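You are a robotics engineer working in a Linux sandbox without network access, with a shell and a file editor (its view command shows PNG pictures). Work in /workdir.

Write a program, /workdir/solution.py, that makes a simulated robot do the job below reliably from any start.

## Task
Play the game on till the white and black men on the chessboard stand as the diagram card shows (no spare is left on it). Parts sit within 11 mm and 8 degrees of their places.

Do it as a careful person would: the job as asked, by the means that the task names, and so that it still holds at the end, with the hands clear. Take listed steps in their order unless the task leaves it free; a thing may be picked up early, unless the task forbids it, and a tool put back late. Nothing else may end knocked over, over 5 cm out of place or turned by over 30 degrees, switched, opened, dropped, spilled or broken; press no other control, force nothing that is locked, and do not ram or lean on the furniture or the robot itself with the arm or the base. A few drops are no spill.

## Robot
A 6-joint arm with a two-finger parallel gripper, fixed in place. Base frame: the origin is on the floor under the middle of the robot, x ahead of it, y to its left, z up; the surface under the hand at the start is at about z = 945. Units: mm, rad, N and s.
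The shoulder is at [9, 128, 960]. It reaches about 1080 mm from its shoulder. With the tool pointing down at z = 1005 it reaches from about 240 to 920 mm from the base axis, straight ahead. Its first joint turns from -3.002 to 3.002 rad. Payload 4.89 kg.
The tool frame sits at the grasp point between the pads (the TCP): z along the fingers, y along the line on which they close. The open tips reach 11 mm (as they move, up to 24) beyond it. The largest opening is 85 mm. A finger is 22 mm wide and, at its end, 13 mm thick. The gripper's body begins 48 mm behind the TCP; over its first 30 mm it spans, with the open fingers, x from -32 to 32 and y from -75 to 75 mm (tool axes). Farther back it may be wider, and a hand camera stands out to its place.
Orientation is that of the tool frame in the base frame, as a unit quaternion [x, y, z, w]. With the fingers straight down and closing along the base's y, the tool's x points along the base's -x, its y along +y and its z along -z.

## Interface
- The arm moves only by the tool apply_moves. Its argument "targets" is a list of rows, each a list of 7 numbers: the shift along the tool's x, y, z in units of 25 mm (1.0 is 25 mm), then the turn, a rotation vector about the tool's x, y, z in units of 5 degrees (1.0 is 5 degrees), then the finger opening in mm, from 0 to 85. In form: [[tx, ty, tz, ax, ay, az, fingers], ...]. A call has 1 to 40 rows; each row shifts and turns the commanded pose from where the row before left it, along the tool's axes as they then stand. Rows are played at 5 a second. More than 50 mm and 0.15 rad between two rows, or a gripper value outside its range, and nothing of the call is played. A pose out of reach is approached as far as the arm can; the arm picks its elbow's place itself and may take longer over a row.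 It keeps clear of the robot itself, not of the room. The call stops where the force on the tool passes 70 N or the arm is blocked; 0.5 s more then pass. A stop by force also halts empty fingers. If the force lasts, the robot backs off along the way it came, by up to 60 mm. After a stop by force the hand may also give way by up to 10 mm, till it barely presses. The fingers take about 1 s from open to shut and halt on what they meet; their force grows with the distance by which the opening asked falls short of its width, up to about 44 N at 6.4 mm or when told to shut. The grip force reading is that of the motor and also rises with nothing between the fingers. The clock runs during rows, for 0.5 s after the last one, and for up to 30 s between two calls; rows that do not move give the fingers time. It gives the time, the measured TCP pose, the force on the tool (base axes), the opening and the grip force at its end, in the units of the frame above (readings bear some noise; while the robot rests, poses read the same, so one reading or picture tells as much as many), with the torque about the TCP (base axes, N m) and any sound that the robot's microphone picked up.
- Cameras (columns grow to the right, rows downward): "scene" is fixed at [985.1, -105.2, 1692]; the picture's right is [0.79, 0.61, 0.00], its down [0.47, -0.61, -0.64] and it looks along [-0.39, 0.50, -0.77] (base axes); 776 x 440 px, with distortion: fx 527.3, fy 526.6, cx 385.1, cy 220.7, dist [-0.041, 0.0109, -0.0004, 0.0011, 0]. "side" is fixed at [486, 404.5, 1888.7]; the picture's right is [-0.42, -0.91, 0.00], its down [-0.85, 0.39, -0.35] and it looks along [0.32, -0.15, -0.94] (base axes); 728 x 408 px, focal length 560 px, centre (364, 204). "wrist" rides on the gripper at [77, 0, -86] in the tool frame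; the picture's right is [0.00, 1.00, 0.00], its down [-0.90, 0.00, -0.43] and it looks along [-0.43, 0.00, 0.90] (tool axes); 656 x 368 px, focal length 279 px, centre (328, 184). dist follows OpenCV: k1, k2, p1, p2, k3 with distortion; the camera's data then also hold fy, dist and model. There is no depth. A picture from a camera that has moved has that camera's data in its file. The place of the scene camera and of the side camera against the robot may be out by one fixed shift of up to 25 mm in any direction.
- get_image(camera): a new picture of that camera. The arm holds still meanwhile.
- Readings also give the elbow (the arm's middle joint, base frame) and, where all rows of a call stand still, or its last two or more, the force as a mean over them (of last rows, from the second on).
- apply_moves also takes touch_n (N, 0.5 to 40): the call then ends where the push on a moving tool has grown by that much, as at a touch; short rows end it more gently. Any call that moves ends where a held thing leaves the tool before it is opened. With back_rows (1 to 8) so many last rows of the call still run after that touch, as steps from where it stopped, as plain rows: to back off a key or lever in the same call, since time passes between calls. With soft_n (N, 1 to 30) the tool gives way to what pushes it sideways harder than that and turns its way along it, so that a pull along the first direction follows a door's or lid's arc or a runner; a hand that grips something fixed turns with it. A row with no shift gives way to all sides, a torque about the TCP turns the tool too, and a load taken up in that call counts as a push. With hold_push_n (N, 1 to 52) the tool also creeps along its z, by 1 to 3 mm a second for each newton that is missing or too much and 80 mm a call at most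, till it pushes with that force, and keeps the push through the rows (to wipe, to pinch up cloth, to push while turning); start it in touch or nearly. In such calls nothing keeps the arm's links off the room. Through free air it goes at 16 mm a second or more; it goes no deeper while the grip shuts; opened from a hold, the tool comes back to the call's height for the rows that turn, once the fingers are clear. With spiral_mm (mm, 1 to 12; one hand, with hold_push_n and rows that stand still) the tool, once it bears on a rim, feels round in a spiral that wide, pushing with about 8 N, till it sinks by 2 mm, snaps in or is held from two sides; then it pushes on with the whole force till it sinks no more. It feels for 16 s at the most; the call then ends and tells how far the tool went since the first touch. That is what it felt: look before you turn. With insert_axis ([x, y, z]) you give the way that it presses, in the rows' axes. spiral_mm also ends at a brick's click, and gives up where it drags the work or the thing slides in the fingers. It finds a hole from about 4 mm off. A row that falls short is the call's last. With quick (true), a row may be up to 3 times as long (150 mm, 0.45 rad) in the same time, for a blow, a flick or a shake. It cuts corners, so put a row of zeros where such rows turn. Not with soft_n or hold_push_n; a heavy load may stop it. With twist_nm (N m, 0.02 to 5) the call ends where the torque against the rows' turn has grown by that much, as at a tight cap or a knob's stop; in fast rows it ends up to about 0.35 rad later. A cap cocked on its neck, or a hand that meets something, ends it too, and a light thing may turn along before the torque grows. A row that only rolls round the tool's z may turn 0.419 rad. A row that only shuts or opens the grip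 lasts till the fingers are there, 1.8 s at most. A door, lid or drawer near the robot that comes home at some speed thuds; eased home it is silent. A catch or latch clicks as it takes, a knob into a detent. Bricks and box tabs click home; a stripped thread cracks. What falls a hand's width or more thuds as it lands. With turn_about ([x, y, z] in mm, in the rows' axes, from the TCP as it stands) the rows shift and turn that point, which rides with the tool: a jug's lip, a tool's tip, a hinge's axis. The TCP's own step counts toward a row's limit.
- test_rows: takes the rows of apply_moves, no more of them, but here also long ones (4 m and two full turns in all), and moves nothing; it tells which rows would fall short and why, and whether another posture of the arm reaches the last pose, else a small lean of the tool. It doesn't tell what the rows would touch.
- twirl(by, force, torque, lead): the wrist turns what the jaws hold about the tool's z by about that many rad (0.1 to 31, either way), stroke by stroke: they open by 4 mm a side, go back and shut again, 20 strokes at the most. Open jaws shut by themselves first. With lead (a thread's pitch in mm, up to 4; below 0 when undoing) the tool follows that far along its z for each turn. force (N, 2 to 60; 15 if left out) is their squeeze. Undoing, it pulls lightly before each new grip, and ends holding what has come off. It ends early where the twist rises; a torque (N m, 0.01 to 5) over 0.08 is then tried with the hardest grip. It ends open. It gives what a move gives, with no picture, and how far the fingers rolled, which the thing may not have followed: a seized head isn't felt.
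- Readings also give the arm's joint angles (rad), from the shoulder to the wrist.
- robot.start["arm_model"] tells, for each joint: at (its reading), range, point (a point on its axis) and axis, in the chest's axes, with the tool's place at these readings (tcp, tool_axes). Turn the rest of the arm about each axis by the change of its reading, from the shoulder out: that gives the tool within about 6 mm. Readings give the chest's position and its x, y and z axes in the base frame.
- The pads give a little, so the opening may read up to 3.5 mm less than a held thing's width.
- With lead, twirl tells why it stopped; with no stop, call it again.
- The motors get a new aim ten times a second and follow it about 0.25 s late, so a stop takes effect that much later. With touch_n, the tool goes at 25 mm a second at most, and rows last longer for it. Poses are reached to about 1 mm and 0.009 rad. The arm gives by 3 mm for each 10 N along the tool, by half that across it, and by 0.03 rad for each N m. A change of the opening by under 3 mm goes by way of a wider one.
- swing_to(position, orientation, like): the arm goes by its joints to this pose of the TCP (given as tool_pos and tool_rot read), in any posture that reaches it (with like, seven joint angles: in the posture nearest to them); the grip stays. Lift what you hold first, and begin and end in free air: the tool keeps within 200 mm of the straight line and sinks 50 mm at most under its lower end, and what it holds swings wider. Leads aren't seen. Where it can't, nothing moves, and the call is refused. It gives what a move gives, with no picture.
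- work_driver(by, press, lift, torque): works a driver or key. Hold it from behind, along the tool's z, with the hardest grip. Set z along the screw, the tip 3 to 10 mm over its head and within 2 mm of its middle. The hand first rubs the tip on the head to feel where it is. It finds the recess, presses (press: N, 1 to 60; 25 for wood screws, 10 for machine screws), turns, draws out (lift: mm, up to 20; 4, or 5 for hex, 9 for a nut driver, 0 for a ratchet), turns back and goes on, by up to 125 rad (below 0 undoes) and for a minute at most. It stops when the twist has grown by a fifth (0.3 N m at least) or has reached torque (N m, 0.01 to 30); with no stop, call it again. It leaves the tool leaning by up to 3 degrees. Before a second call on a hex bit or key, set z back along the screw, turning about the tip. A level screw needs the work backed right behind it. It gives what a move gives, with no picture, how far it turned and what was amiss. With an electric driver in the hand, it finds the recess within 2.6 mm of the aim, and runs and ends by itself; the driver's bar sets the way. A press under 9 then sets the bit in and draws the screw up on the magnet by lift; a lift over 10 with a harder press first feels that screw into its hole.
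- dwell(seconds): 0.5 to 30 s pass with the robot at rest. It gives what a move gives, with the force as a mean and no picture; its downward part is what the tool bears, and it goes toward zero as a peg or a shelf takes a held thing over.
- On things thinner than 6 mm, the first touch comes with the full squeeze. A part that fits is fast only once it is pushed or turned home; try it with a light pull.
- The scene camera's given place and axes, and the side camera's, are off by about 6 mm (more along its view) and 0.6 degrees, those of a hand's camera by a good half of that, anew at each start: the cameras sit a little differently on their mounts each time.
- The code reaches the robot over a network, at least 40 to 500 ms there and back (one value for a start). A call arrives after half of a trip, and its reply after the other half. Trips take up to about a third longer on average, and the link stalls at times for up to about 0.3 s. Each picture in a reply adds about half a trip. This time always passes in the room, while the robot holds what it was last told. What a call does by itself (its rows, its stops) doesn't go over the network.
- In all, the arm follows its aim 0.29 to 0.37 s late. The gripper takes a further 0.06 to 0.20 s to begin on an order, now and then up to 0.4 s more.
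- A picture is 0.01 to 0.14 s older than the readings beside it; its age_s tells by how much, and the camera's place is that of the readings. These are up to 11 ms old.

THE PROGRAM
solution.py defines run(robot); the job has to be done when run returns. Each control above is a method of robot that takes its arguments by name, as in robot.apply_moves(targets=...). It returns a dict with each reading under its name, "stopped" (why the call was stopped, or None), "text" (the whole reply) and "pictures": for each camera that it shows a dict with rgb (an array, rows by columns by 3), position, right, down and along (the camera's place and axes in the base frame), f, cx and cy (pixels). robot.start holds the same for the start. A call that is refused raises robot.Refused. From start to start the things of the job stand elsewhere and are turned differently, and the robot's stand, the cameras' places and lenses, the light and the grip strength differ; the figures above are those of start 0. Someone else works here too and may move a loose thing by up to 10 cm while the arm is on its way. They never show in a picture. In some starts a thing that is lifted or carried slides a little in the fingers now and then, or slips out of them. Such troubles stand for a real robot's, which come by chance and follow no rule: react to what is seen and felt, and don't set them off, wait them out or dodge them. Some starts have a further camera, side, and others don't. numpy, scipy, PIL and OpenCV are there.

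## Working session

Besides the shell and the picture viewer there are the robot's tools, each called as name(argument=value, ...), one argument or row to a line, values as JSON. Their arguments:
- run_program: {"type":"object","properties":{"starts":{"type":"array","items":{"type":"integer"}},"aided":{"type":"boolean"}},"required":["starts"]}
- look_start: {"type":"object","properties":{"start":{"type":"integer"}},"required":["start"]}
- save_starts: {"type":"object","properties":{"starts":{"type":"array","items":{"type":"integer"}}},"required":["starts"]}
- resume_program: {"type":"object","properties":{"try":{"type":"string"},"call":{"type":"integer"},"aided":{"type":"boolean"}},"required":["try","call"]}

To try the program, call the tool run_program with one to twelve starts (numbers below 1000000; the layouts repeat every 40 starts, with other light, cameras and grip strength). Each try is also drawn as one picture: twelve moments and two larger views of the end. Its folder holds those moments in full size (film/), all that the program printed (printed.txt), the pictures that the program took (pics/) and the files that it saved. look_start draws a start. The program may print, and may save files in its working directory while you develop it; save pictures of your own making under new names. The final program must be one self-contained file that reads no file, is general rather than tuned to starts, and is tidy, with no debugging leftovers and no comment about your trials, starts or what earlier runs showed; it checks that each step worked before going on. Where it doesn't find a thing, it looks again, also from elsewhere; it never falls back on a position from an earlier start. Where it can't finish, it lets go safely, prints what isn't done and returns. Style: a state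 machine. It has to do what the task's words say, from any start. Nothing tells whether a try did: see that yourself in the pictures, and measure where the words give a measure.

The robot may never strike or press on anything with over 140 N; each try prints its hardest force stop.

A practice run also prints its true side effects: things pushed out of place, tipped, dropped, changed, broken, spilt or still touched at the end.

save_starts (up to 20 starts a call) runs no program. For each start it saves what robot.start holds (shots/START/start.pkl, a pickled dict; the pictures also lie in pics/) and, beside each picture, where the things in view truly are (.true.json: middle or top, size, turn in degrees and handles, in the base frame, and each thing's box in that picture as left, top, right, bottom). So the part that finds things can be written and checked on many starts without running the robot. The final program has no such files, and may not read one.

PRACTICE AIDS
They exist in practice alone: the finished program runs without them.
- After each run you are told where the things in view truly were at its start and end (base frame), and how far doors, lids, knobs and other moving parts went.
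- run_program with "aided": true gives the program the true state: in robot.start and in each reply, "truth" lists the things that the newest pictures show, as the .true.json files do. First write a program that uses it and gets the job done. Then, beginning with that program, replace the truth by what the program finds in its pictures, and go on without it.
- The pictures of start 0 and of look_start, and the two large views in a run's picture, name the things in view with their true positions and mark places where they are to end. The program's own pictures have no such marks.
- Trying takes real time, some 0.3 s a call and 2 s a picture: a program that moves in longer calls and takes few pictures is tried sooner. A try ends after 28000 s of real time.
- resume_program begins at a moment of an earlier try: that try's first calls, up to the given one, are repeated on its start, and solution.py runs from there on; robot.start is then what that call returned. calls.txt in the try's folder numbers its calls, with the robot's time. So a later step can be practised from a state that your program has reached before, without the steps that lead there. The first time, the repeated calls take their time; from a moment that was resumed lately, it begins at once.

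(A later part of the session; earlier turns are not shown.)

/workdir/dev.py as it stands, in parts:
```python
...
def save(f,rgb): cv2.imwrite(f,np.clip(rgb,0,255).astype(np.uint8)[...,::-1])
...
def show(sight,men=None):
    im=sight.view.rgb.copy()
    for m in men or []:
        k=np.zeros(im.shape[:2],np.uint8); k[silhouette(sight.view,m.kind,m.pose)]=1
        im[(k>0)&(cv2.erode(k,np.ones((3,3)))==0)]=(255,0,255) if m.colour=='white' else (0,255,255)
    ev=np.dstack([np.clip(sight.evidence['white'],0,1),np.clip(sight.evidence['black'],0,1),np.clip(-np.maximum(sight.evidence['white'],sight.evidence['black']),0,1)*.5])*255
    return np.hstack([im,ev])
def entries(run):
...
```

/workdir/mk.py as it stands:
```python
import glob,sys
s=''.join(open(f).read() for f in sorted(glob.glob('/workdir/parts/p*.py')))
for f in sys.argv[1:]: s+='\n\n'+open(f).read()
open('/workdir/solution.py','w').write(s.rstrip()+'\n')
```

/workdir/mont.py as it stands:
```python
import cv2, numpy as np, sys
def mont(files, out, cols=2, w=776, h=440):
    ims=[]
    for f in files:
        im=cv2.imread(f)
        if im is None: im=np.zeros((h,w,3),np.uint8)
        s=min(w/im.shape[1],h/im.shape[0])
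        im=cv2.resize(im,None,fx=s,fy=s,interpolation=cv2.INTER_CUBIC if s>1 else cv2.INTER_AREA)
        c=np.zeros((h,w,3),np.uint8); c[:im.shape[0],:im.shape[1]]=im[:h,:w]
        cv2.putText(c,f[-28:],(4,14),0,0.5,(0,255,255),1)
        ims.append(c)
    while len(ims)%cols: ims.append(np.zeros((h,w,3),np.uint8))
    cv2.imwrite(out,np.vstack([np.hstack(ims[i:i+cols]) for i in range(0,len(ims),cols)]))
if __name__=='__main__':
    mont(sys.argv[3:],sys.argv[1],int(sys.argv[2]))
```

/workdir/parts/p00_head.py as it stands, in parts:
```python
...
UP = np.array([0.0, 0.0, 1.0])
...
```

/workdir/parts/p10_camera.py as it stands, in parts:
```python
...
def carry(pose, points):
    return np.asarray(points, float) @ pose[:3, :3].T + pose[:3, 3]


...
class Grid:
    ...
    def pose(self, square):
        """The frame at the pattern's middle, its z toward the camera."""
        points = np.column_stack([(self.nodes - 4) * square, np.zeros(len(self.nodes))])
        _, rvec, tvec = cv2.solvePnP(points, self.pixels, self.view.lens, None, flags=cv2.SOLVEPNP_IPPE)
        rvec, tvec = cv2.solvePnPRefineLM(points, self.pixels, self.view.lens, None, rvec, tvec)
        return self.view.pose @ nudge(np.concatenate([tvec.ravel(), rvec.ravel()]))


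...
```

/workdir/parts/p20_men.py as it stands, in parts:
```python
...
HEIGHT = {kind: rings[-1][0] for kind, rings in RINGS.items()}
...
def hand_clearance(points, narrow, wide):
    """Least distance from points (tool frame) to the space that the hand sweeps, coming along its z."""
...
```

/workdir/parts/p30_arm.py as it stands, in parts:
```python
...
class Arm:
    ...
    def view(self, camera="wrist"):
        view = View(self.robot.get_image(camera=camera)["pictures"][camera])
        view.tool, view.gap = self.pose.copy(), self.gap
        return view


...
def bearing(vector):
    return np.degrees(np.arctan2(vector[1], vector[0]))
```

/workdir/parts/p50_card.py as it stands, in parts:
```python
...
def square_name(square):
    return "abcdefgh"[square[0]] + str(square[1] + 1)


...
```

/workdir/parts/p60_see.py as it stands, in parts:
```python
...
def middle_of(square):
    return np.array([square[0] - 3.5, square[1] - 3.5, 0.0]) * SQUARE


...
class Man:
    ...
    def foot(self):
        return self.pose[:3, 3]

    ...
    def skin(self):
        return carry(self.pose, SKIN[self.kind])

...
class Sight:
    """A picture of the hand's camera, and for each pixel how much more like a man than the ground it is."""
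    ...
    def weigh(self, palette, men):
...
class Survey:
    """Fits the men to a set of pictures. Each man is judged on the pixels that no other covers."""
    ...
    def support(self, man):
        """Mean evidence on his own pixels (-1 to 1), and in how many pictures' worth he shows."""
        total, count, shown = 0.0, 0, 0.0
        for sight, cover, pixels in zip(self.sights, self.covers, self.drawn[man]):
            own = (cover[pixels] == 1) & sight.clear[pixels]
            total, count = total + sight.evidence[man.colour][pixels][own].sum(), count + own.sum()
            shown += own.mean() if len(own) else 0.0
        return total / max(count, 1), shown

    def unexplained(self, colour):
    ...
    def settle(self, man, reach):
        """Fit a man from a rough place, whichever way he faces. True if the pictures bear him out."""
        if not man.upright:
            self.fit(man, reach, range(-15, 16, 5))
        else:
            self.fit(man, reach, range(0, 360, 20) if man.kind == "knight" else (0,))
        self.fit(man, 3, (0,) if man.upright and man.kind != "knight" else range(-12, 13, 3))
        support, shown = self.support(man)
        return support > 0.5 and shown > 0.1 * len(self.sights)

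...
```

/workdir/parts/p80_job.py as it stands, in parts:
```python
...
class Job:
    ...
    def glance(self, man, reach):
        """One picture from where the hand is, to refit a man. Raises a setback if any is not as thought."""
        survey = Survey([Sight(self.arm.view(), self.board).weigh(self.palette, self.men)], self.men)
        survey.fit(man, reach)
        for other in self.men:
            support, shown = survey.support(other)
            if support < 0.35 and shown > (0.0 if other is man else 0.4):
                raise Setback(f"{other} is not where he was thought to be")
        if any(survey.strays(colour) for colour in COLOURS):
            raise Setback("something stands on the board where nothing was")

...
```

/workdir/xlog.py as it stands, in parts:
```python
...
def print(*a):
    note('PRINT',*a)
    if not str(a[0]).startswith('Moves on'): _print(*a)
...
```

View /workdir/v/ev.png

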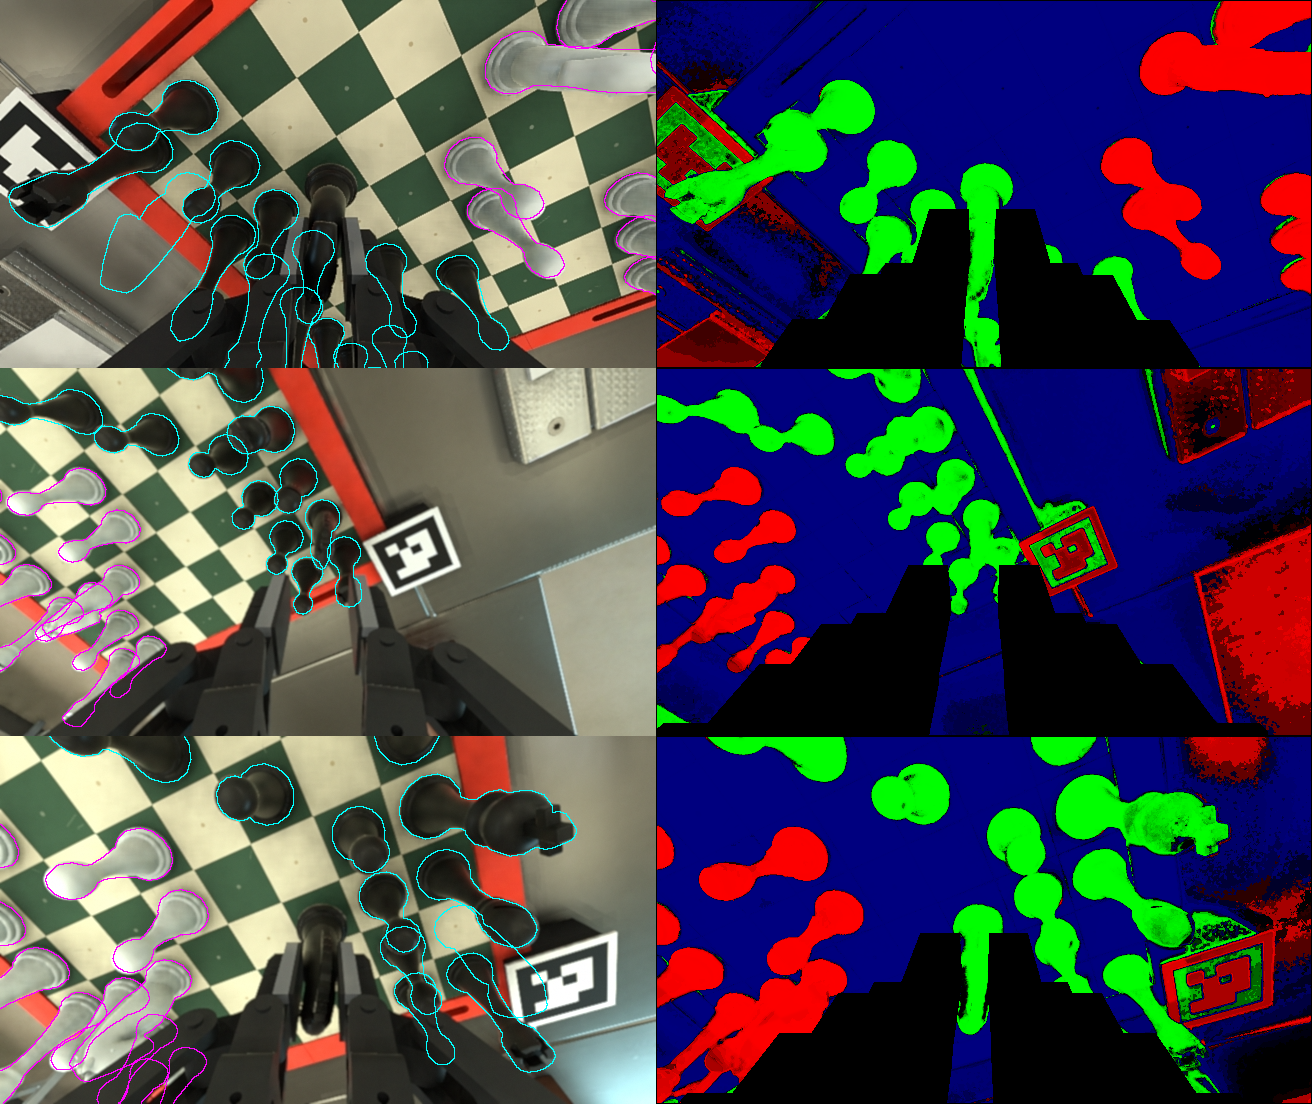

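```bash
cd /workdir && python - <<'E'
s=open('parts/p60_see.py').read()
s=s.replace('''"""Mean evidence on his own pixels (-1 to 1), and in how many pictures' worth he shows."""''','''"""Mean evidence on his own pixels (-1 to 1), and their area on him, in mm2 a picture."""''')
s=s.replace('''            shown += own.mean() if len(own) else 0.0
        return total / max(count, 1), shown
''','''            depth = (man.foot - sight.view.pose[:3, 3]) @ sight.view.pose[:3, 2]
            shown += own.sum() * (depth / sight.view.lens[0, 0]) ** 2
        return total / max(count, 1), shown / len(self.sights)
''')
s=s.replace("shown > 0.1 * len(self.sights)","shown > 100")
open('parts/p60_see.py','w').write(s)
s=open('parts/p80_job.py').read()
s=s.replace("shown > (0.0 if other is man else 0.4)","(other is man or shown > 450)")
open('parts/p80_job.py','w').write(s)
E
cat > t7.py <<'E'
exec(open('dev.py').read())
for run in ('010_start0','010_start19'):
    es,pal=entries(run); allv=[]
    for i,(name,v,b,men,k,held) in enumerate(es):
        if name=='held' or v.gap>60 or (i+1<len(es) and es[i+1][0]=='held'): continue
        g=Sight(v,b).weigh(pal,men); sv=Survey([g],men)
        allv+=[(round(float(sv.support(m)[0]),2),int(sv.support(m)[1]),square_name(m.square),name) for m in men if sv.support(m)[1]>100]
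    print(sorted(allv)[:14])
E
python t7.py; python mk.py xlog.py
```

```text
[(0.31, 204, 'g7', 'p28'), (0.52, 417, 'f7', 'p116'), (0.52, 1818, 'e8', 'p116'), (0.55, 139, 'd8', 'p118'), (0.57, 188, 'g7', 'p43'), (0.58, 1341, 'd8', 'p96'), (0.58, 1539, 'e8', 'p106'), (0.58, 2599, 'd8', 'p86'), (0.6, 2453, 'd8', 'p78'), (0.61, 191, 'f7', 'p78'), (0.61, 635, 'e7', 'p116'), (0.62, 130, 'c1', 'p68'), (0.62, 2330, 'd8', 'p98'), (0.63, 371, 'c5', 'p108')]
[(0.28, 157, 'g7', 'p43'), (0.31, 145, 'e6', 'p83'), (0.42, 1780, 'e8', 'p101'), (0.44, 934, 'a7', 'p73'), (0.45, 114, 'e8', 'p71'), (0.46, 1043, 'h7', 'p51'), (0.48, 312, 'f7', 'p101'), (0.48, 2627, 'd8', 'p63'), (0.49, 187, 'f7', 'p91'), (0.52, 559, 'b8', 'p61'), (0.53, 1818, 'f6', 'p91'), (0.55, 1029, 'e8', 'p63'), (0.55, 1973, 'f6', 'p93'), (0.56, 351, 'a8', 'p73')]
```

run_program(
  starts=[3,4,5,6,7,8,9,10,15,17],
  aided=true,
)

```text
start 3: the program ran to its end; ended at 269 s after 108 calls; force stops 0; side effects: none; picture: runs/011_start3/film.png
truly, at the start (base frame, mm): chess rook middle [552.0, 113.0, 999.0], turned -163.0 degrees; chess knight middle [579.0, 88.0, 1001.0], turned 105.0 degrees; chess bishop middle [609.0, 58.0, 1002.0], turned 136.0 degrees; chess queen middle [637.0, 32.0, 1006.0], turned -141.0 degrees; chess king middle [665.0, 6.0, 1011.0], turned -92.0 degrees; chess bishop middle [693.0, -22.0, 1002.0], turned 36.0 degrees; chess rook middle [749.0, -76.0, 999.0], turned -115.0 degrees; chess pawn middle [580.0, 143.0, 993.0], turned -119.0 degrees; chess pawn middle [608.0, 113.0, 993.0], turned 139.0 degrees; chess pawn middle [636.0, 87.0, 993.0], turned -47.0 degrees; chess pawn middle [722.0, 4.0, 993.0], turned 146.0 degrees; chess pawn middle [747.0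, -22.0, 993.0], turned 45.0 degrees; chess pawn middle [777.0, -49.0, 993.0], turned -180.0 degrees; chess knight middle [749.0, 33.0, 1001.0], turned 15.0 degrees; chess pawn middle [719.0, 116.0, 993.0], turned -71.0 degrees; chess pawn middle [747.0, 88.0, 993.0], turned 13.0 degrees
truly, at the end (base frame, mm): chess rook middle [552.0, 113.0, 999.0], turned -163.0 degrees; chess knight middle [661.0, 118.0, 1001.0], turned 108.0 degrees; chess bishop middle [609.0, 58.0, 1002.0], turned 136.0 degrees; chess queen middle [637.0, 32.0, 1006.0], turned -141.0 degrees; chess king middle [720.0, -50.0, 1011.0], turned -92.0 degrees; chess bishop middle [692.0, 32.0, 1002.0], turned 35.0 degrees; chess rook middle [694.0, -22.0, 999.0], turned -115.0 degrees; chess pawn middle [580.0, 143.0, 993.0], turned -119.0 degrees; chess pawn middle [608.0, 113.0, 993.0], turned 139.0 degrees; chess pawn middle [636.0, 87.0, 993.0], turned -47.0 degrees; chess pawn middle [722.0, 4.0, 993.0], turned 146.0 degrees; chess pawn middle [747.0, -22.0, 993.0], turned 45.0 degrees; chess pawn middle [777.0, -49.0, 993.0], turned -180.0 degrees; chess knight middle [749.0, 33.0, 1001.0], turned 15.0 degrees; chess pawn middle [719.0, 116.0, 993.0], turned -71.0 degrees; chess pawn middle [747.0, 88.0, 993.0], turned 13.0 degrees

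start 4: the program ran to its end; ended at 250 s after 108 calls; force stops 0; side effects: none; picture: runs/011_start4/film.png
truly, at the start (base frame, mm): chess rook middle [517.0, 149.0, 999.0], turned -163.0 degrees; chess knight middle [543.0, 124.0, 1001.0], turned 105.0 degrees; chess bishop middle [574.0, 94.0, 1002.0], turned 136.0 degrees; chess queen middle [601.0, 68.0, 1006.0], turned -141.0 degrees; chess king middle [629.0, 42.0, 1011.0], turned -92.0 degrees; chess bishop middle [658.0, 13.0, 1002.0], turned 36.0 degrees; chess rook middle [713.0, -41.0, 999.0], turned -115.0 degrees; chess pawn middle [544.0, 178.0, 993.0], turned -119.0 degrees; chess pawn middle [573.0, 149.0, 993.0], turned 139.0 degrees; chess pawn middle [601.0, 122.0, 993.0], turned -47.0 degrees; chess pawn middle [686.0, 40.0, 993.0], turned 146.0 degrees; chess pawn middle [712.0, 14.0, 993.0], turned 45.0 degrees; chess pawn middle [741.0, -13.0, 993.0], turned -180.0 degrees; chess knight middle [714.0, 69.0, 1001.0], turned 15.0 degrees; chess pawn middle [684.0, 152.0, 993.0], turned -71.0 degrees; chess pawn middle [711.0, 123.0, 993.0], turned 13.0 degrees
truly, at the end (base frame, mm): chess rook middle [517.0, 149.0, 999.0], turned -163.0 degrees; chess knight middle [626.0, 153.0, 1001.0], turned 105.0 degrees; chess bishop middle [574.0, 94.0, 1002.0], turned 136.0 degrees; chess queen middle [601.0, 68.0, 1006.0], turned -141.0 degrees; chess king middle [686.0, -14.0, 1011.0], turned -92.0 degrees; chess bishop middle [657.0, 68.0, 1002.0], turned 35.0 degrees; chess rook middle [658.0, 14.0, 999.0], turned -115.0 degrees; chess pawn middle [544.0, 178.0, 993.0], turned -119.0 degrees; chess pawn middle [573.0, 149.0, 993.0], turned 139.0 degrees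; chess pawn middle [601.0, 122.0, 993.0], turned -47.0 degrees; chess pawn middle [686.0, 40.0, 993.0], turned 146.0 degrees; chess pawn middle [712.0, 14.0, 993.0], turned 45.0 degrees; chess pawn middle [741.0, -13.0, 993.0], turned -180.0 degrees; chess knight middle [714.0, 69.0, 1001.0], turned 15.0 degrees; chess pawn middle [684.0, 152.0, 993.0], turned -71.0 degrees; chess pawn middle [711.0, 123.0, 993.0], turned 13.0 degrees

start 5: the program ran to its end; ended at 265 s after 108 calls; force stops 0; side effects: none; picture: runs/011_start5/film.png
truly, at the start (base frame, mm): chess rook middle [517.0, 290.0, 999.0], turned -163.0 degrees; chess knight middle [543.0, 265.0, 1001.0], turned 105.0 degrees; chess bishop middle [574.0, 235.0, 1002.0], turned 136.0 degrees; chess queen middle [601.0, 210.0, 1006.0], turned -141.0 degrees; chess king middle [629.0, 183.0, 1011.0], turned -92.0 degrees; chess bishop middle [658.0, 155.0, 1002.0], turned 36.0 degrees; chess rook middle [713.0, 101.0, 999.0], turned -115.0 degrees; chess pawn middle [544.0, 320.0, 993.0], turned -119.0 degrees; chess pawn middle [573.0, 290.0, 993.0], turned 139.0 degrees; chess pawn middle [601.0, 264.0, 993.0], turned -47.0 degrees; chess pawn middle [686.0, 181.0, 993.0], turned 146.0 degrees; chess pawn middle [712.0, 155.0, 993.0], turned 45.0 degrees; chess pawn middle [741.0, 128.0, 993.0], turned -180.0 degrees; chess knight middle [714.0, 210.0, 1001.0], turned 15.0 degrees; chess pawn middle [684.0, 293.0, 993.0], turned -71.0 degrees; chess pawn middle [711.0, 265.0, 993.0], turned 13.0 degrees
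truly, at the end (base frame, mm): chess rook middle [517.0, 290.0, 999.0], turned -163.0 degrees; chess knight middle [627.0, 294.0, 1001.0], turned 105.0 degrees; chess bishop middle [574.0, 235.0, 1002.0], turned 136.0 degrees; chess queen middle [601.0, 210.0, 1006.0], turned -141.0 degrees; chess king middle [686.0, 127.0, 1011.0], turned -92.0 degrees; chess bishop middle [656.0, 209.0, 1002.0], turned 36.0 degrees; chess rook middle [658.0, 155.0, 999.0], turned -115.0 degrees; chess pawn middle [544.0, 320.0, 993.0], turned -119.0 degrees; chess pawn middle [573.0, 290.0, 993.0], turned 139.0 degrees; chess pawn middle [601.0, 264.0, 993.0], turned -47.0 degrees; chess pawn middle [686.0, 181.0, 993.0], turned 146.0 degrees; chess pawn middle [712.0, 155.0, 993.0], turned 45.0 degrees; chess pawn middle [741.0, 128.0, 993.0], turned -180.0 degrees; chess knight middle [714.0, 210.0, 1001.0], turned 15.0 degrees; chess pawn middle [684.0, 293.0, 993.0], turned -71.0 degrees; chess pawn middle [711.0, 265.0, 993.0], turned 13.0 degrees

start 6: the program ran to its end; ended at 188 s after 54 calls; force stops 0; side effects: none; picture: runs/011_start6/film.png
truly, at the start (base frame, mm): chess rook middle [517.0, 290.0, 999.0], turned -163.0 degrees; chess knight middle [543.0, 265.0, 1001.0], turned 105.0 degrees; chess bishop middle [574.0, 235.0, 1002.0], turned 136.0 degrees; chess queen middle [601.0, 210.0, 1006.0], turned -141.0 degrees; chess king middle [629.0, 183.0, 1011.0], turned -92.0 degrees; chess bishop middle [658.0, 155.0, 1002.0], turned 36.0 degrees; chess rook middle [713.0, 101.0, 999.0], turned -115.0 degrees; chess pawn middle [544.0, 320.0, 993.0], turned -119.0 degrees; chess pawn middle [573.0, 290.0, 993.0], turned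 139.0 degrees; chess pawn middle [601.0, 264.0, 993.0], turned -47.0 degrees; chess pawn middle [686.0, 181.0, 993.0], turned 146.0 degrees; chess pawn middle [712.0, 155.0, 993.0], turned 45.0 degrees; chess pawn middle [741.0, 128.0, 993.0], turned -180.0 degrees; chess knight middle [714.0, 210.0, 1001.0], turned 15.0 degrees; chess pawn middle [684.0, 293.0, 993.0], turned -71.0 degrees; chess pawn middle [711.0, 265.0, 993.0], turned 13.0 degrees
truly, at the end (base frame, mm): chess rook middle [517.0, 290.0, 999.0], turned -163.0 degrees; chess knight middle [543.0, 265.0, 1001.0], turned 105.0 degrees; chess bishop middle [574.0, 235.0, 1002.0], turned 136.0 degrees; chess queen middle [601.0, 210.0, 1006.0], turned -141.0 degrees; chess king middle [629.0, 183.0, 1011.0], turned -92.0 degrees; chess bishop middle [658.0, 155.0, 1002.0], turned 36.0 degrees; chess rook middle [713.0, 101.0, 999.0], turned -115.0 degrees; chess pawn middle [544.0, 320.0, 993.0], turned -119.0 degrees; chess pawn middle [573.0, 290.0, 993.0], turned 139.0 degrees; chess pawn middle [601.0, 264.0, 993.0], turned -47.0 degrees; chess pawn middle [686.0, 181.0, 993.0], turned 146.0 degrees; chess pawn middle [712.0, 155.0, 993.0], turned 45.0 degrees; chess pawn middle [741.0, 128.0, 993.0], turned -180.0 degrees; chess knight middle [714.0, 210.0, 1001.0], turned 15.0 degrees; chess pawn middle [684.0, 293.0, 993.0], turned -71.0 degrees; chess pawn middle [711.0, 265.0, 993.0], turned 13.0 degrees
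Setback: something stands on the board where nothing was.
Setback: the white king for f1 is not where he was thought to be.
Not done: the white king for f1 is not in his place.
Not done: the black queen for f8 is not in his place.
Not played: b1-c3
Not played: e7-e6
Not played: f1-e2
Not played: f8-e7
Not played: e1-g1
Not played: h1-f1
Not played: a7-a6

start 7: the program ran to its end; ended at 320 s after 123 calls; force stops 0; side effects: none; picture: runs/011_start7/film.png
truly, at the start (base frame, mm): chess rook middle [517.0, 219.0, 999.0], turned -163.0 degrees; chess knight middle [543.0, 195.0, 1001.0], turned 105.0 degrees; chess bishop middle [574.0, 165.0, 1002.0], turned 136.0 degrees; chess queen middle [601.0, 139.0, 1006.0], turned -141.0 degrees; chess king middle [629.0, 112.0, 1011.0], turned -92.0 degrees; chess bishop middle [658.0, 84.0, 1002.0], turned 36.0 degrees; chess rook middle [713.0, 30.0, 999.0], turned -115.0 degrees; chess pawn middle [544.0, 249.0, 993.0], turned -119.0 degrees; chess pawn middle [573.0, 220.0, 993.0], turned 139.0 degrees; chess pawn middle [601.0, 193.0, 993.0], turned -47.0 degrees; chess pawn middle [686.0, 111.0, 993.0], turned 146.0 degrees; chess pawn middle [712.0, 85.0, 993.0], turned 45.0 degrees; chess pawn middle [741.0, 57.0, 993.0], turned -180.0 degrees; chess knight middle [714.0, 139.0, 1001.0], turned 15.0 degrees; chess pawn middle [684.0, 222.0, 993.0], turned -71.0 degrees; chess pawn middle [711.0, 194.0, 993.0], turned 13.0 degrees
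truly, at the end (base frame, mm): chess rook middle [517.0, 219.0, 999.0], turned -163.0 degrees; chess knight middle [627.0, 224.0, 1001.0], turned 105.0 degrees; chess bishop middle [574.0, 165.0, 1002.0], turned 136.0 degrees; chess queen middle [601.0, 139.0, 1006.0], turned -141.0 degrees; chess king middle [686.0, 57.0, 1011.0], turned -92.0 degrees; chess bishop middle [657.0, 140.0, 1002.0], turned 36.0 degrees; chess rook middle [659.0, 83.0, 999.0], turned -115.0 degrees; chess pawn middle [544.0, 249.0, 993.0], turned -119.0 degrees; chess pawn middle [573.0, 220.0, 993.0], turned 139.0 degrees; chess pawn middle [601.0, 193.0, 993.0], turned -47.0 degrees; chess pawn middle [686.0, 111.0, 993.0], turned 146.0 degrees; chess pawn middle [712.0, 85.0, 993.0], turned 45.0 degrees; chess pawn middle [741.0, 57.0, 993.0], turned -180.0 degrees; chess knight middle [714.0, 139.0, 1001.0], turned 15.0 degrees; chess pawn middle [684.0, 222.0, 993.0], turned -71.0 degrees; chess pawn middle [711.0, 194.0, 993.0], turned 13.0 degrees
Setback: the black king for e8 is not where he was thought to be.

start 8: the program ran to its end; ended at 311 s after 123 calls; force stops 0; side effects: none; picture: runs/011_start8/film.png
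truly, at the start (base frame, mm): chess rook middle [517.0, 219.0, 999.0], turned -163.0 degrees; chess knight middle [543.0, 194.0, 1001.0], turned 105.0 degrees; chess bishop middle [574.0, 164.0, 1002.0], turned 136.0 degrees; chess queen middle [601.0, 139.0, 1006.0], turned -141.0 degrees; chess king middle [629.0, 112.0, 1011.0], turned -92.0 degrees; chess bishop middle [658.0, 84.0, 1002.0], turned 36.0 degrees; chess rook middle [713.0, 30.0, 999.0], turned -115.0 degrees; chess pawn middle [544.0, 249.0, 993.0], turned -119.0 degrees; chess pawn middle [573.0, 219.0, 993.0], turned 139.0 degrees; chess pawn middle [601.0, 193.0, 993.0], turned -47.0 degrees; chess pawn middle [686.0, 110.0, 993.0], turned 146.0 degrees; chess pawn middle [712.0, 84.0, 993.0], turned 45.0 degrees; chess pawn middle [741.0, 57.0, 993.0], turned -180.0 degrees; chess knight middle [714.0, 139.0, 1001.0], turned 15.0 degrees; chess pawn middle [684.0, 222.0, 993.0], turned -71.0 degrees; chess pawn middle [711.0, 194.0, 993.0], turned 13.0 degrees
truly, at the end (base frame, mm): chess rook middle [517.0, 219.0, 999.0], turned -163.0 degrees; chess knight middle [627.0, 223.0, 1001.0], turned 105.0 degrees; chess bishop middle [574.0, 164.0, 1002.0], turned 136.0 degrees; chess queen middle [601.0, 139.0, 1006.0], turned -141.0 degrees; chess king middle [686.0, 56.0, 1011.0], turned -92.0 degrees; chess bishop middle [655.0, 139.0, 1002.0], turned 36.0 degrees; chess rook middle [656.0, 83.0, 999.0], turned -115.0 degrees; chess pawn middle [544.0, 249.0, 993.0], turned -119.0 degrees; chess pawn middle [573.0, 219.0, 993.0], turned 139.0 degrees; chess pawn middle [601.0, 193.0, 993.0], turned -47.0 degrees; chess pawn middle [686.0, 110.0, 993.0], turned 146.0 degrees; chess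 pawn middle [712.0, 84.0, 993.0], turned 45.0 degrees; chess pawn middle [741.0, 57.0, 993.0], turned -180.0 degrees; chess knight middle [714.0, 139.0, 1001.0], turned 15.0 degrees; chess pawn middle [684.0, 222.0, 993.0], turned -71.0 degrees; chess pawn middle [711.0, 194.0, 993.0], turned 13.0 degrees
Setback: the black rook for h8 is not where he was thought to be.

start 9: the program ran to its end; ended at 290 s after 108 calls; force stops 0; side effects: none; picture: runs/011_start9/film.png
truly, at the start (base frame, mm): chess rook middle [517.0, 148.0, 999.0], turned -163.0 degrees; chess knight middle [543.0, 124.0, 1001.0], turned 105.0 degrees; chess bishop middle [574.0, 94.0, 1002.0], turned 136.0 degrees; chess queen middle [601.0, 68.0, 1006.0], turned -141.0 degrees; chess king middle [629.0, 41.0, 1011.0], turned -92.0 degrees; chess bishop middle [658.0, 13.0, 1002.0], turned 36.0 degrees; chess rook middle [713.0, -41.0, 999.0], turned -115.0 degrees; chess pawn middle [544.0, 178.0, 993.0], turned -119.0 degrees; chess pawn middle [573.0, 149.0, 993.0], turned 139.0 degrees; chess pawn middle [601.0, 122.0, 993.0], turned -47.0 degrees; chess pawn middle [686.0, 40.0, 993.0], turned 146.0 degrees; chess pawn middle [712.0, 14.0, 993.0], turned 45.0 degrees; chess pawn middle [741.0, -14.0, 993.0], turned -180.0 degrees; chess knight middle [714.0, 68.0, 1001.0], turned 15.0 degrees; chess pawn middle [684.0, 151.0, 993.0], turned -71.0 degrees; chess pawn middle [711.0, 123.0, 993.0], turned 13.0 degrees
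truly, at the end (base frame, mm): chess rook middle [517.0, 148.0, 999.0], turned -163.0 degrees; chess knight middle [627.0, 153.0, 1001.0], turned 104.0 degrees; chess bishop middle [574.0, 94.0, 1002.0], turned 136.0 degrees; chess queen middle [601.0, 68.0, 1006.0], turned -141.0 degrees; chess king middle [685.0, -15.0, 1011.0], turned -92.0 degrees; chess bishop middle [656.0, 68.0, 1002.0], turned 35.0 degrees; chess rook middle [659.0, 12.0, 999.0], turned -115.0 degrees; chess pawn middle [544.0, 178.0, 993.0], turned -119.0 degrees; chess pawn middle [573.0, 149.0, 993.0], turned 139.0 degrees; chess pawn middle [601.0, 122.0, 993.0], turned -47.0 degrees; chess pawn middle [686.0, 40.0, 993.0], turned 146.0 degrees; chess pawn middle [712.0, 14.0, 993.0], turned 45.0 degrees; chess pawn middle [741.0, -14.0, 993.0], turned -180.0 degrees; chess knight middle [714.0, 68.0, 1001.0], turned 15.0 degrees; chess pawn middle [684.0, 151.0, 993.0], turned -71.0 degrees; chess pawn middle [711.0, 123.0, 993.0], turned 13.0 degrees

start 10: the program ran to its end; ended at 453 s after 167 calls; force stops 0; side effects: none; picture: runs/011_start10/film.png
truly, at the start (base frame, mm): chess rook middle [517.0, 78.0, 999.0], turned -163.0 degrees; chess knight middle [543.0, 53.0, 1001.0], turned 105.0 degrees; chess bishop middle [574.0, 23.0, 1002.0], turned 136.0 degrees; chess queen middle [601.0, -3.0, 1006.0], turned -141.0 degrees; chess king middle [629.0, -29.0, 1011.0], turned -92.0 degrees; chess bishop middle [658.0, -58.0, 1002.0], turned 36.0 degrees; chess rook middle [713.0, -111.0, 999.0], turned -115.0 degrees; chess pawn middle [544.0, 107.0, 993.0], turned -119.0 degrees; chess pawn middle [573.0, 78.0, 993.0], turned 139.0 degrees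; chess pawn middle [601.0, 52.0, 993.0], turned -47.0 degrees; chess pawn middle [686.0, -31.0, 993.0], turned 146.0 degrees; chess pawn middle [712.0, -57.0, 993.0], turned 45.0 degrees; chess pawn middle [741.0, -84.0, 993.0], turned -180.0 degrees; chess knight middle [714.0, -2.0, 1001.0], turned 15.0 degrees; chess pawn middle [684.0, 81.0, 993.0], turned -71.0 degrees; chess pawn middle [711.0, 53.0, 993.0], turned 13.0 degrees
truly, at the end (base frame, mm): chess rook middle [517.0, 78.0, 999.0], turned -163.0 degrees; chess knight middle [626.0, 81.0, 1001.0], turned 105.0 degrees; chess bishop middle [574.0, 23.0, 1002.0], turned 136.0 degrees; chess queen middle [601.0, -3.0, 1006.0], turned -141.0 degrees; chess king middle [629.0, -29.0, 1011.0], turned -92.0 degrees; chess bishop middle [657.0, -3.0, 1002.0], turned 36.0 degrees; chess rook middle [713.0, -111.0, 999.0], turned -115.0 degrees; chess pawn middle [544.0, 107.0, 993.0], turned -119.0 degrees; chess pawn middle [573.0, 78.0, 993.0], turned 139.0 degrees; chess pawn middle [601.0, 52.0, 993.0], turned -47.0 degrees; chess pawn middle [686.0, -31.0, 993.0], turned 146.0 degrees; chess pawn middle [712.0, -57.0, 993.0], turned 45.0 degrees; chess pawn middle [741.0, -84.0, 993.0], turned -180.0 degrees; chess knight middle [714.0, -2.0, 1001.0], turned 15.0 degrees; chess pawn middle [684.0, 81.0, 993.0], turned -71.0 degrees; chess pawn middle [711.0, 53.0, 993.0], turned 13.0 degrees
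Setback: the white rook for h1 is not where he was thought to be.
Setback: the fingers met something on the way down to the black pawn for e6.
Setback: the fingers met something on the way down to the black pawn for e6.
Setback: the fingers met something on the way down to the black pawn for e6.
Setback: the fingers met something on the way down to the black pawn for e6.
Setback: the fingers met something on the way down to the black pawn for e6.
Setback: the fingers met something on the way down to the black pawn for e6.
Not done: the black bishop for e7 is not in his place.
Not done: the black pawn for e6 is not in his place.
Not played: e1-g1
Not played: h1-f1
Not played: a7-a6

start 15: the program ran to its end; ended at 284 s after 108 calls; force stops 0; side effects: none; picture: runs/011_start15/film.png
truly, at the start (base frame, mm): chess rook middle [552.0, 113.0, 999.0], turned -163.0 degrees; chess knight middle [579.0, 88.0, 1001.0], turned 105.0 degrees; chess bishop middle [609.0, 59.0, 1002.0], turned 136.0 degrees; chess queen middle [636.0, 33.0, 1006.0], turned -141.0 degrees; chess king middle [665.0, 6.0, 1011.0], turned -92.0 degrees; chess bishop middle [693.0, -22.0, 1002.0], turned 36.0 degrees; chess rook middle [749.0, -76.0, 999.0], turned -115.0 degrees; chess pawn middle [580.0, 143.0, 993.0], turned -119.0 degrees; chess pawn middle [608.0, 114.0, 993.0], turned 139.0 degrees; chess pawn middle [636.0, 87.0, 993.0], turned -47.0 degrees; chess pawn middle [722.0, 5.0, 993.0], turned 146.0 degrees; chess pawn middle [747.0, -21.0, 993.0], turned 45.0 degrees; chess pawn middle [777.0, -49.0, 993.0], turned -180.0 degrees; chess knight middle [749.0, 33.0, 1001.0], turned 15.0 degrees; chess pawn middle [719.0, 116.0, 993.0], turned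 -71.0 degrees; chess pawn middle [747.0, 88.0, 993.0], turned 13.0 degrees
truly, at the end (base frame, mm): chess rook middle [552.0, 113.0, 999.0], turned -163.0 degrees; chess knight middle [662.0, 118.0, 1001.0], turned 105.0 degrees; chess bishop middle [609.0, 59.0, 1002.0], turned 136.0 degrees; chess queen middle [636.0, 33.0, 1006.0], turned -141.0 degrees; chess king middle [721.0, -49.0, 1011.0], turned -92.0 degrees; chess bishop middle [693.0, 32.0, 1002.0], turned 35.0 degrees; chess rook middle [693.0, -20.0, 999.0], turned -115.0 degrees; chess pawn middle [580.0, 143.0, 993.0], turned -119.0 degrees; chess pawn middle [608.0, 114.0, 993.0], turned 139.0 degrees; chess pawn middle [636.0, 87.0, 993.0], turned -47.0 degrees; chess pawn middle [722.0, 5.0, 993.0], turned 146.0 degrees; chess pawn middle [747.0, -21.0, 993.0], turned 45.0 degrees; chess pawn middle [777.0, -49.0, 993.0], turned -180.0 degrees; chess knight middle [749.0, 33.0, 1001.0], turned 15.0 degrees; chess pawn middle [719.0, 116.0, 993.0], turned -71.0 degrees; chess pawn middle [747.0, 88.0, 993.0], turned 13.0 degrees

start 17: the program ran to its end; ended at 299 s after 108 calls; force stops 0; side effects: none; picture: runs/011_start17/film.png
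truly, at the start (base frame, mm): chess rook middle [552.0, 184.0, 999.0], turned -163.0 degrees; chess knight middle [579.0, 159.0, 1001.0], turned 105.0 degrees; chess bishop middle [609.0, 129.0, 1002.0], turned 136.0 degrees; chess queen middle [636.0, 103.0, 1006.0], turned -141.0 degrees; chess king middle [665.0, 77.0, 1011.0], turned -92.0 degrees; chess bishop middle [693.0, 49.0, 1002.0], turned 36.0 degrees; chess rook middle [749.0, -5.0, 999.0], turned -115.0 degrees; chess pawn middle [580.0, 213.0, 993.0], turned -119.0 degrees; chess pawn middle [608.0, 184.0, 993.0], turned 139.0 degrees; chess pawn middle [636.0, 158.0, 993.0], turned -47.0 degrees; chess pawn middle [722.0, 75.0, 993.0], turned 146.0 degrees; chess pawn middle [747.0, 49.0, 993.0], turned 45.0 degrees; chess pawn middle [777.0, 22.0, 993.0], turned -180.0 degrees; chess knight middle [749.0, 104.0, 1001.0], turned 15.0 degrees; chess pawn middle [719.0, 187.0, 993.0], turned -71.0 degrees; chess pawn middle [747.0, 159.0, 993.0], turned 13.0 degrees
truly, at the end (base frame, mm): chess rook middle [552.0, 184.0, 999.0], turned -163.0 degrees; chess knight middle [663.0, 187.0, 1001.0], turned 105.0 degrees; chess bishop middle [609.0, 129.0, 1002.0], turned 136.0 degrees; chess queen middle [636.0, 103.0, 1006.0], turned -141.0 degrees; chess king middle [721.0, 22.0, 1011.0], turned -92.0 degrees; chess bishop middle [693.0, 104.0, 1002.0], turned 35.0 degrees; chess rook middle [692.0, 50.0, 999.0], turned -115.0 degrees; chess pawn middle [580.0, 213.0, 993.0], turned -119.0 degrees; chess pawn middle [608.0, 184.0, 993.0], turned 139.0 degrees; chess pawn middle [636.0, 158.0, 993.0], turned -47.0 degrees; chess pawn middle [722.0, 75.0, 993.0], turned 146.0 degrees; chess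 pawn middle [747.0, 49.0, 993.0], turned 45.0 degrees; chess pawn middle [777.0, 22.0, 993.0], turned -180.0 degrees; chess knight middle [749.0, 104.0, 1001.0], turned 15.0 degrees; chess pawn middle [719.0, 187.0, 993.0], turned -71.0 degrees; chess pawn middle [747.0, 159.0, 993.0], turned 13.0 degrees
```

```bash
cd /workdir && grep -h "Moves on" runs/011_*/out.txt | sort | uniq -c; grep -v "^   \[\|^  File\|^    \|^$" runs/011_start6/out.txt | cut -c1-400; grep -B3 -A1 "^grip" runs/011_start10/out.txt | cut -c1-200 | sed -n 10,30p; cat > t7.py <<'E'
exec(open('dev.py').read())
ims=[]
for run,nm in (('011_start7','e8'),('011_start8','h8'),('011_start10','h1')):
    es,pal=entries(run)
    for i,(name,v,b,men,k,held) in enumerate(es):
        if name=='held' or v.gap>60 or (i+1<len(es) and es[i+1][0]=='held'): continue
        g=Sight(v,b).weigh(pal,men); sv=Survey([g],men)
        bad=[(sv.support(m),square_name(m.square)) for m in men if sv.support(m)[1]>450 and sv.support(m)[0]<.35]
        if bad: print(run,name,bad); ims.append(show(g,men)); break
save('v/ev.png',np.vstack(ims))
E
python t7.py; python mont.py v/m.png 2 $(ls runs/011_start6/pics/*wrist.png | sed -n '8,11p')
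```

```text
     10 PRINT Moves on the card: g8-f6, b1-c3, e7-e6, f1-e2, f8-e7, e1-g1, h1-f1, a7-a6
find_board 
measure_board 
  cpu 4.2
read_card 
PRINT Moves on the card: g8-f6, b1-c3, e7-e6, f1-e2, f8-e7, e1-g1, h1-f1, a7-a6
  cpu 6.6
tell_sides 
survey 
  off [('the black pawn for b7', 2.6)] knights [('b8', -90), ('f3', 13), ('b1', 107), ('g8', -70)]
  cpu 4.6
choose 
choose 
approach the black knight for f6
<run_path>.Setback: something stands on the board where nothing was
PRINT Setback: something stands on the board where nothing was.
recover 
measure_board 
survey 
  off [('the black pawn for b7', 2.6), ('the white king for f1', 469.1), ('the black knight for f6', 88.3)] knights [('b8', -87), ('f3', 13), ('b1', 110), ('f6', -73)]
  cpu 6.9
choose 
  cpu 55.6
approach the black knight for f6
grip 
carry_over 
set_down 
check_move 
 "solution.py", line 1258, in check_move
<run_path>.Setback: the white king for f1 is not where he was thought to be
  placed the black knight for f6 [-1.3 -2.7  0. ]
PRINT Setback: the white king for f1 is not where he was thought to be.
recover 
measure_board 
survey 
  off [('the black pawn for b7', 2.6), ('the white king for f1', 471.3)] knights [('b8', -90), ('f3', 13), ('b1', 110), ('f6', -79)]
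choose 
  cpu 58.4
finish 
PRINT Not done: the white king for f1 is not in his place.
PRINT Not done: the black queen for f8 is not in his place.
PRINT Not played: b1-c3
PRINT Not played: e7-e6
PRINT Not played: f1-e2
PRINT Not played: f8-e7
PRINT Not played: e1-g1
PRINT Not played: h1-f1
PRINT Not played: a7-a6
grip 
   [29] t=81.8 rows 10 at [ -97.6 -138.1   64.3] gap 26.7 0.1 F [-0.1, -0.2, -0.7]  
--
approach the black pawn for e6
   [50] t=133.9 rows 8 at [ 19.4  97.9 145. ] gap 24.4 0.2 F [-1.0, -0.8, -0.5]  
   [51] picture wrist
grip 
   [52] t=138.2 rows 10 at [19.6 97.4 76.3] gap 24.7 0.5 F [-0.1, -0.8, 0.8] stopped in row 9: the force on the tool changed by as much as was asked; the commanded pose now lies on the row's line, as 
--
approach the black pawn for e6
   [66] t=178.8 rows 8 at [ 19.5  97.2 145. ] gap 24.8 0.1 F [0.3, 0.6, 0.5]  
   [67] picture wrist
grip 
   [68] t=183.2 rows 10 at [19.2 96.9 76.9] gap 24.8 0.3 F [0.2, 0.3, 0.4] stopped in row 10: the force on the tool changed by as much as was asked; the commanded pose now lies on the row's line, as f
--
approach the black pawn for e6
   [82] t=223.4 rows 8 at [ 19.5  97.1 144.7] gap 24.0 0.1 F [-0.5, -0.2, -0.8]  
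   [83] picture wrist
grip 
   [84] t=227.5 rows 10 at [19.9 97.5 77.9] gap 24.0 0.3 F [0.6, 0.0, 0.6] stopped in row 10: the force on the tool changed by as much as was asked; the commanded pose now lies on the row's line, as f
--
011_start7 p48 [((np.float64(0.13258828508093), np.float64(479.9855055584156)), 'e8')]
011_start8 p78 [((np.float64(0.27923767342751854), np.float64(493.86497567541886)), 'h8')]
011_start10 p36 [((np.float64(0.31205911489633414), np.float64(965.4164069753654)), 'h1')]
```

View /workdir/v/ev.png

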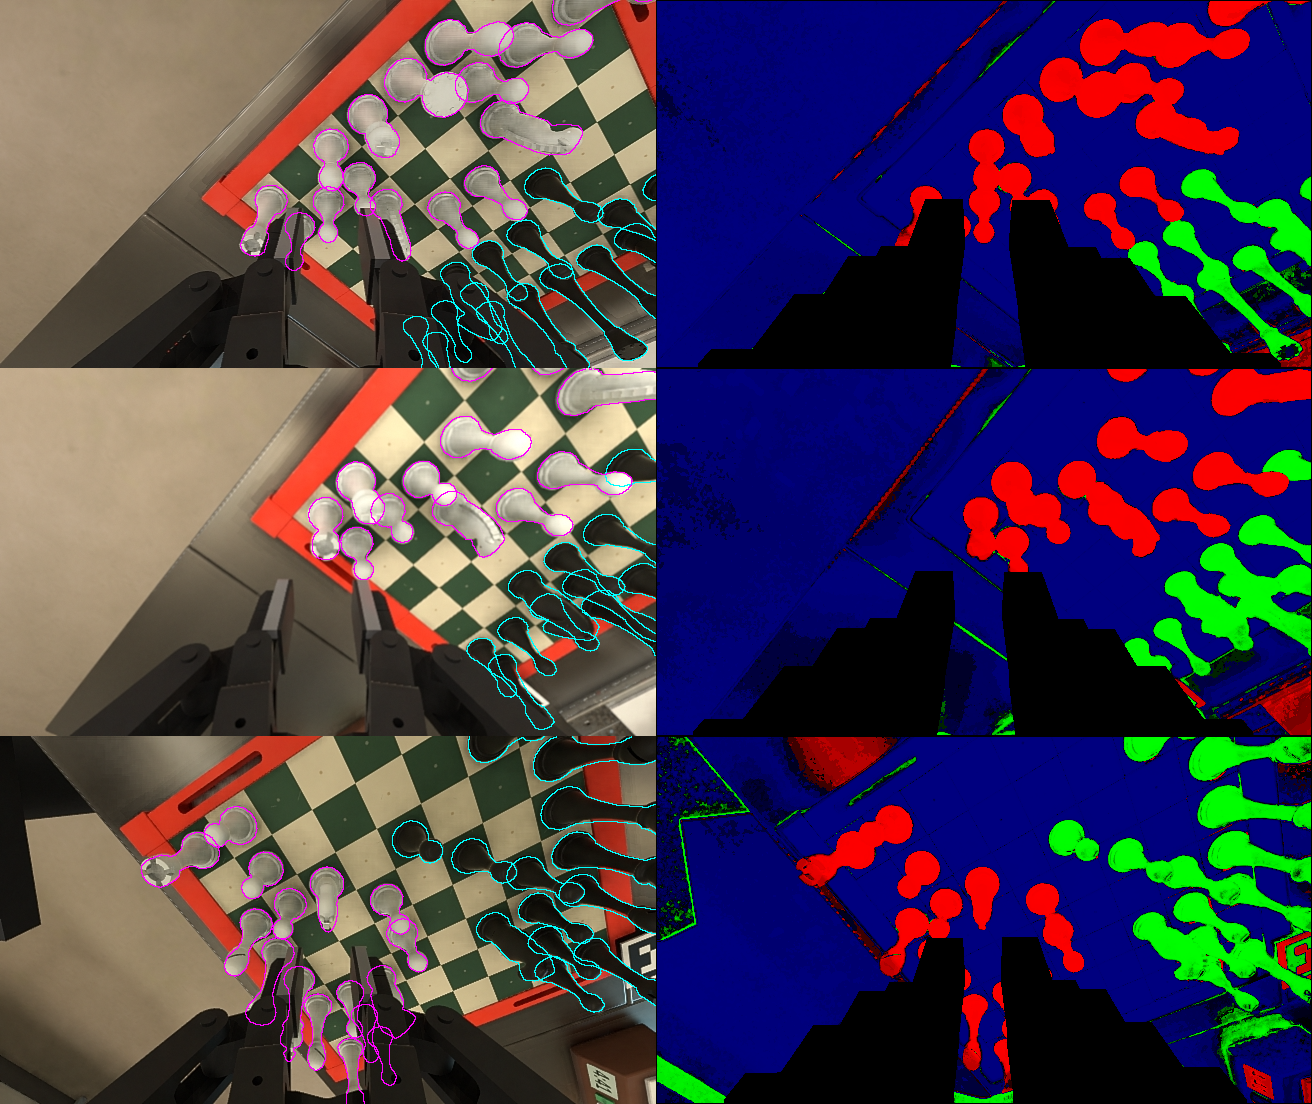

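```bash
cd /workdir && ls runs/011_start6/pics | grep png | head -20 | tr '\n' ' '; sed -n 14,26p runs/011_start6/out.txt | cut -c1-120; cat > t7.py <<'E'
exec(open('dev.py').read())
for s in (3,4,5,7,8,9,10,15,17):
    es,pal=entries(f'011_start{s}')
    for i,(name,v,b,men,k,held) in enumerate(es):
        T=np.linalg.inv(b.pose)@v.tool
        if name!='held' and v.gap<60 and np.linalg.norm(T[:2,3]-middle_of((4,6))[:2])<25 and any(m.square==(4,5) and m.foot[1]>80 for m in men):
            print(s,name,'heading(board)',round(bearing(-T[:3,0])),'lean',round(np.degrees(np.arccos(min(1,-T[2,2])))),T[:3,3])
            if s==10:
                T=T.copy(); T[2,3]=77
                for m in men:
                    p=(m.skin()-T[:3,3])@T[:3,:3]; d=[hand_clearance(q[None],24.7,24.7) for q in p] if np.linalg.norm(m.foot-T[:3,3]*[1,1,0])<70 else None
                    if d: print('   ',m,round(min(d),1),p[np.argmin(d)],'top',carry(np.linalg.inv(T),m.foot+UP*HEIGHT[m.kind]))
            break
E
python t7.py;  python mont.py v/m.png 2 runs/011_start6/pics/01[3-9]_wrist.png
```

```text
000_scene.png 000_side.png 000_wrist.png 003_wrist.png 005_wrist.png 008_wrist.png 011_wrist.png 013_wrist.png 016_wrist.png 019_wrist.png 021_wrist.png 024_wrist.png 028_wrist.png 030_wrist.png 033_wrist.png 036_wrist.png 038_wrist.png 041_wrist.png 044_wrist.png 049_wrist.png    [12] picture wrist
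  cpu 4.2
read_card 
   [13] t=44.6 rows 15 at [-90.8 192.6 326.4] gap 85.2 0.2 F [0.6, 0.9, 0.1]  
   [14] picture wrist
   [15] t=48.0 rows 7 at [-109.5  260.1  376.2] gap 85.2 0.0 F [-0.3, 0.1, 0.2]  
   [16] picture wrist
PRINT Moves on the card: g8-f6, b1-c3, e7-e6, f1-e2, f8-e7, e1-g1, h1-f1, a7-a6
  cpu 6.6
tell_sides 
survey 
  off [('the black pawn for b7', 2.6)] knights [('b8', -90), ('f3', 13), ('b1', 107), ('g8', -70)]
  cpu 4.6
3 p38 heading(board) 138 lean 0 [ 19.78  97.9  145.54]
4 p38 heading(board) 136 lean 0 [ 19.19  97.79 146.14]
5 p38 heading(board) 137 lean 0 [ 18.93  98.01 144.64]
7 p38 heading(board) 136 lean 0 [ 19.27  98.03 144.79]
8 p38 heading(board) 137 lean 0 [ 21.01  98.58 144.92]
9 p38 heading(board) 136 lean 0 [ 17.76  97.28 145.89]
10 p51 heading(board) 46 lean 0 [ 19.42  97.95 144.98]
    the black pawn for d6 37.4 [47.03  2.33 24.19] top [54.48  1.23 17.22]
    the black queen for d8 9.0 [-2.04 44.22 -9.09] top [-0.48 54.91 -9.11]
    the black king for e8 9.2 [-20.18  26.09  12.37] top [-28.95  27.33 -20.17]
    the black pawn for f7 9.7 [-20.65 -26.12  23.97] top [-28.01 -27.4   16.94]
    the black bishop for f8 37.7 [-47.57  -3.36   7.81] top [-55.45  -2.23  -2.22]
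    the black pawn for e6 4.7 [-1.02 -7.67 24.01] top [ 0.09 -0.26 17.  ]
    the black knight for f6 14.9 [  2.61 -40.73  23.09] top [  0.01 -55.53   1.11]
15 p38 heading(board) 138 lean 0 [ 19.26  97.63 144.77]
17 p38 heading(board) 138 lean 0 [ 19.17  97.11 145.08]
```

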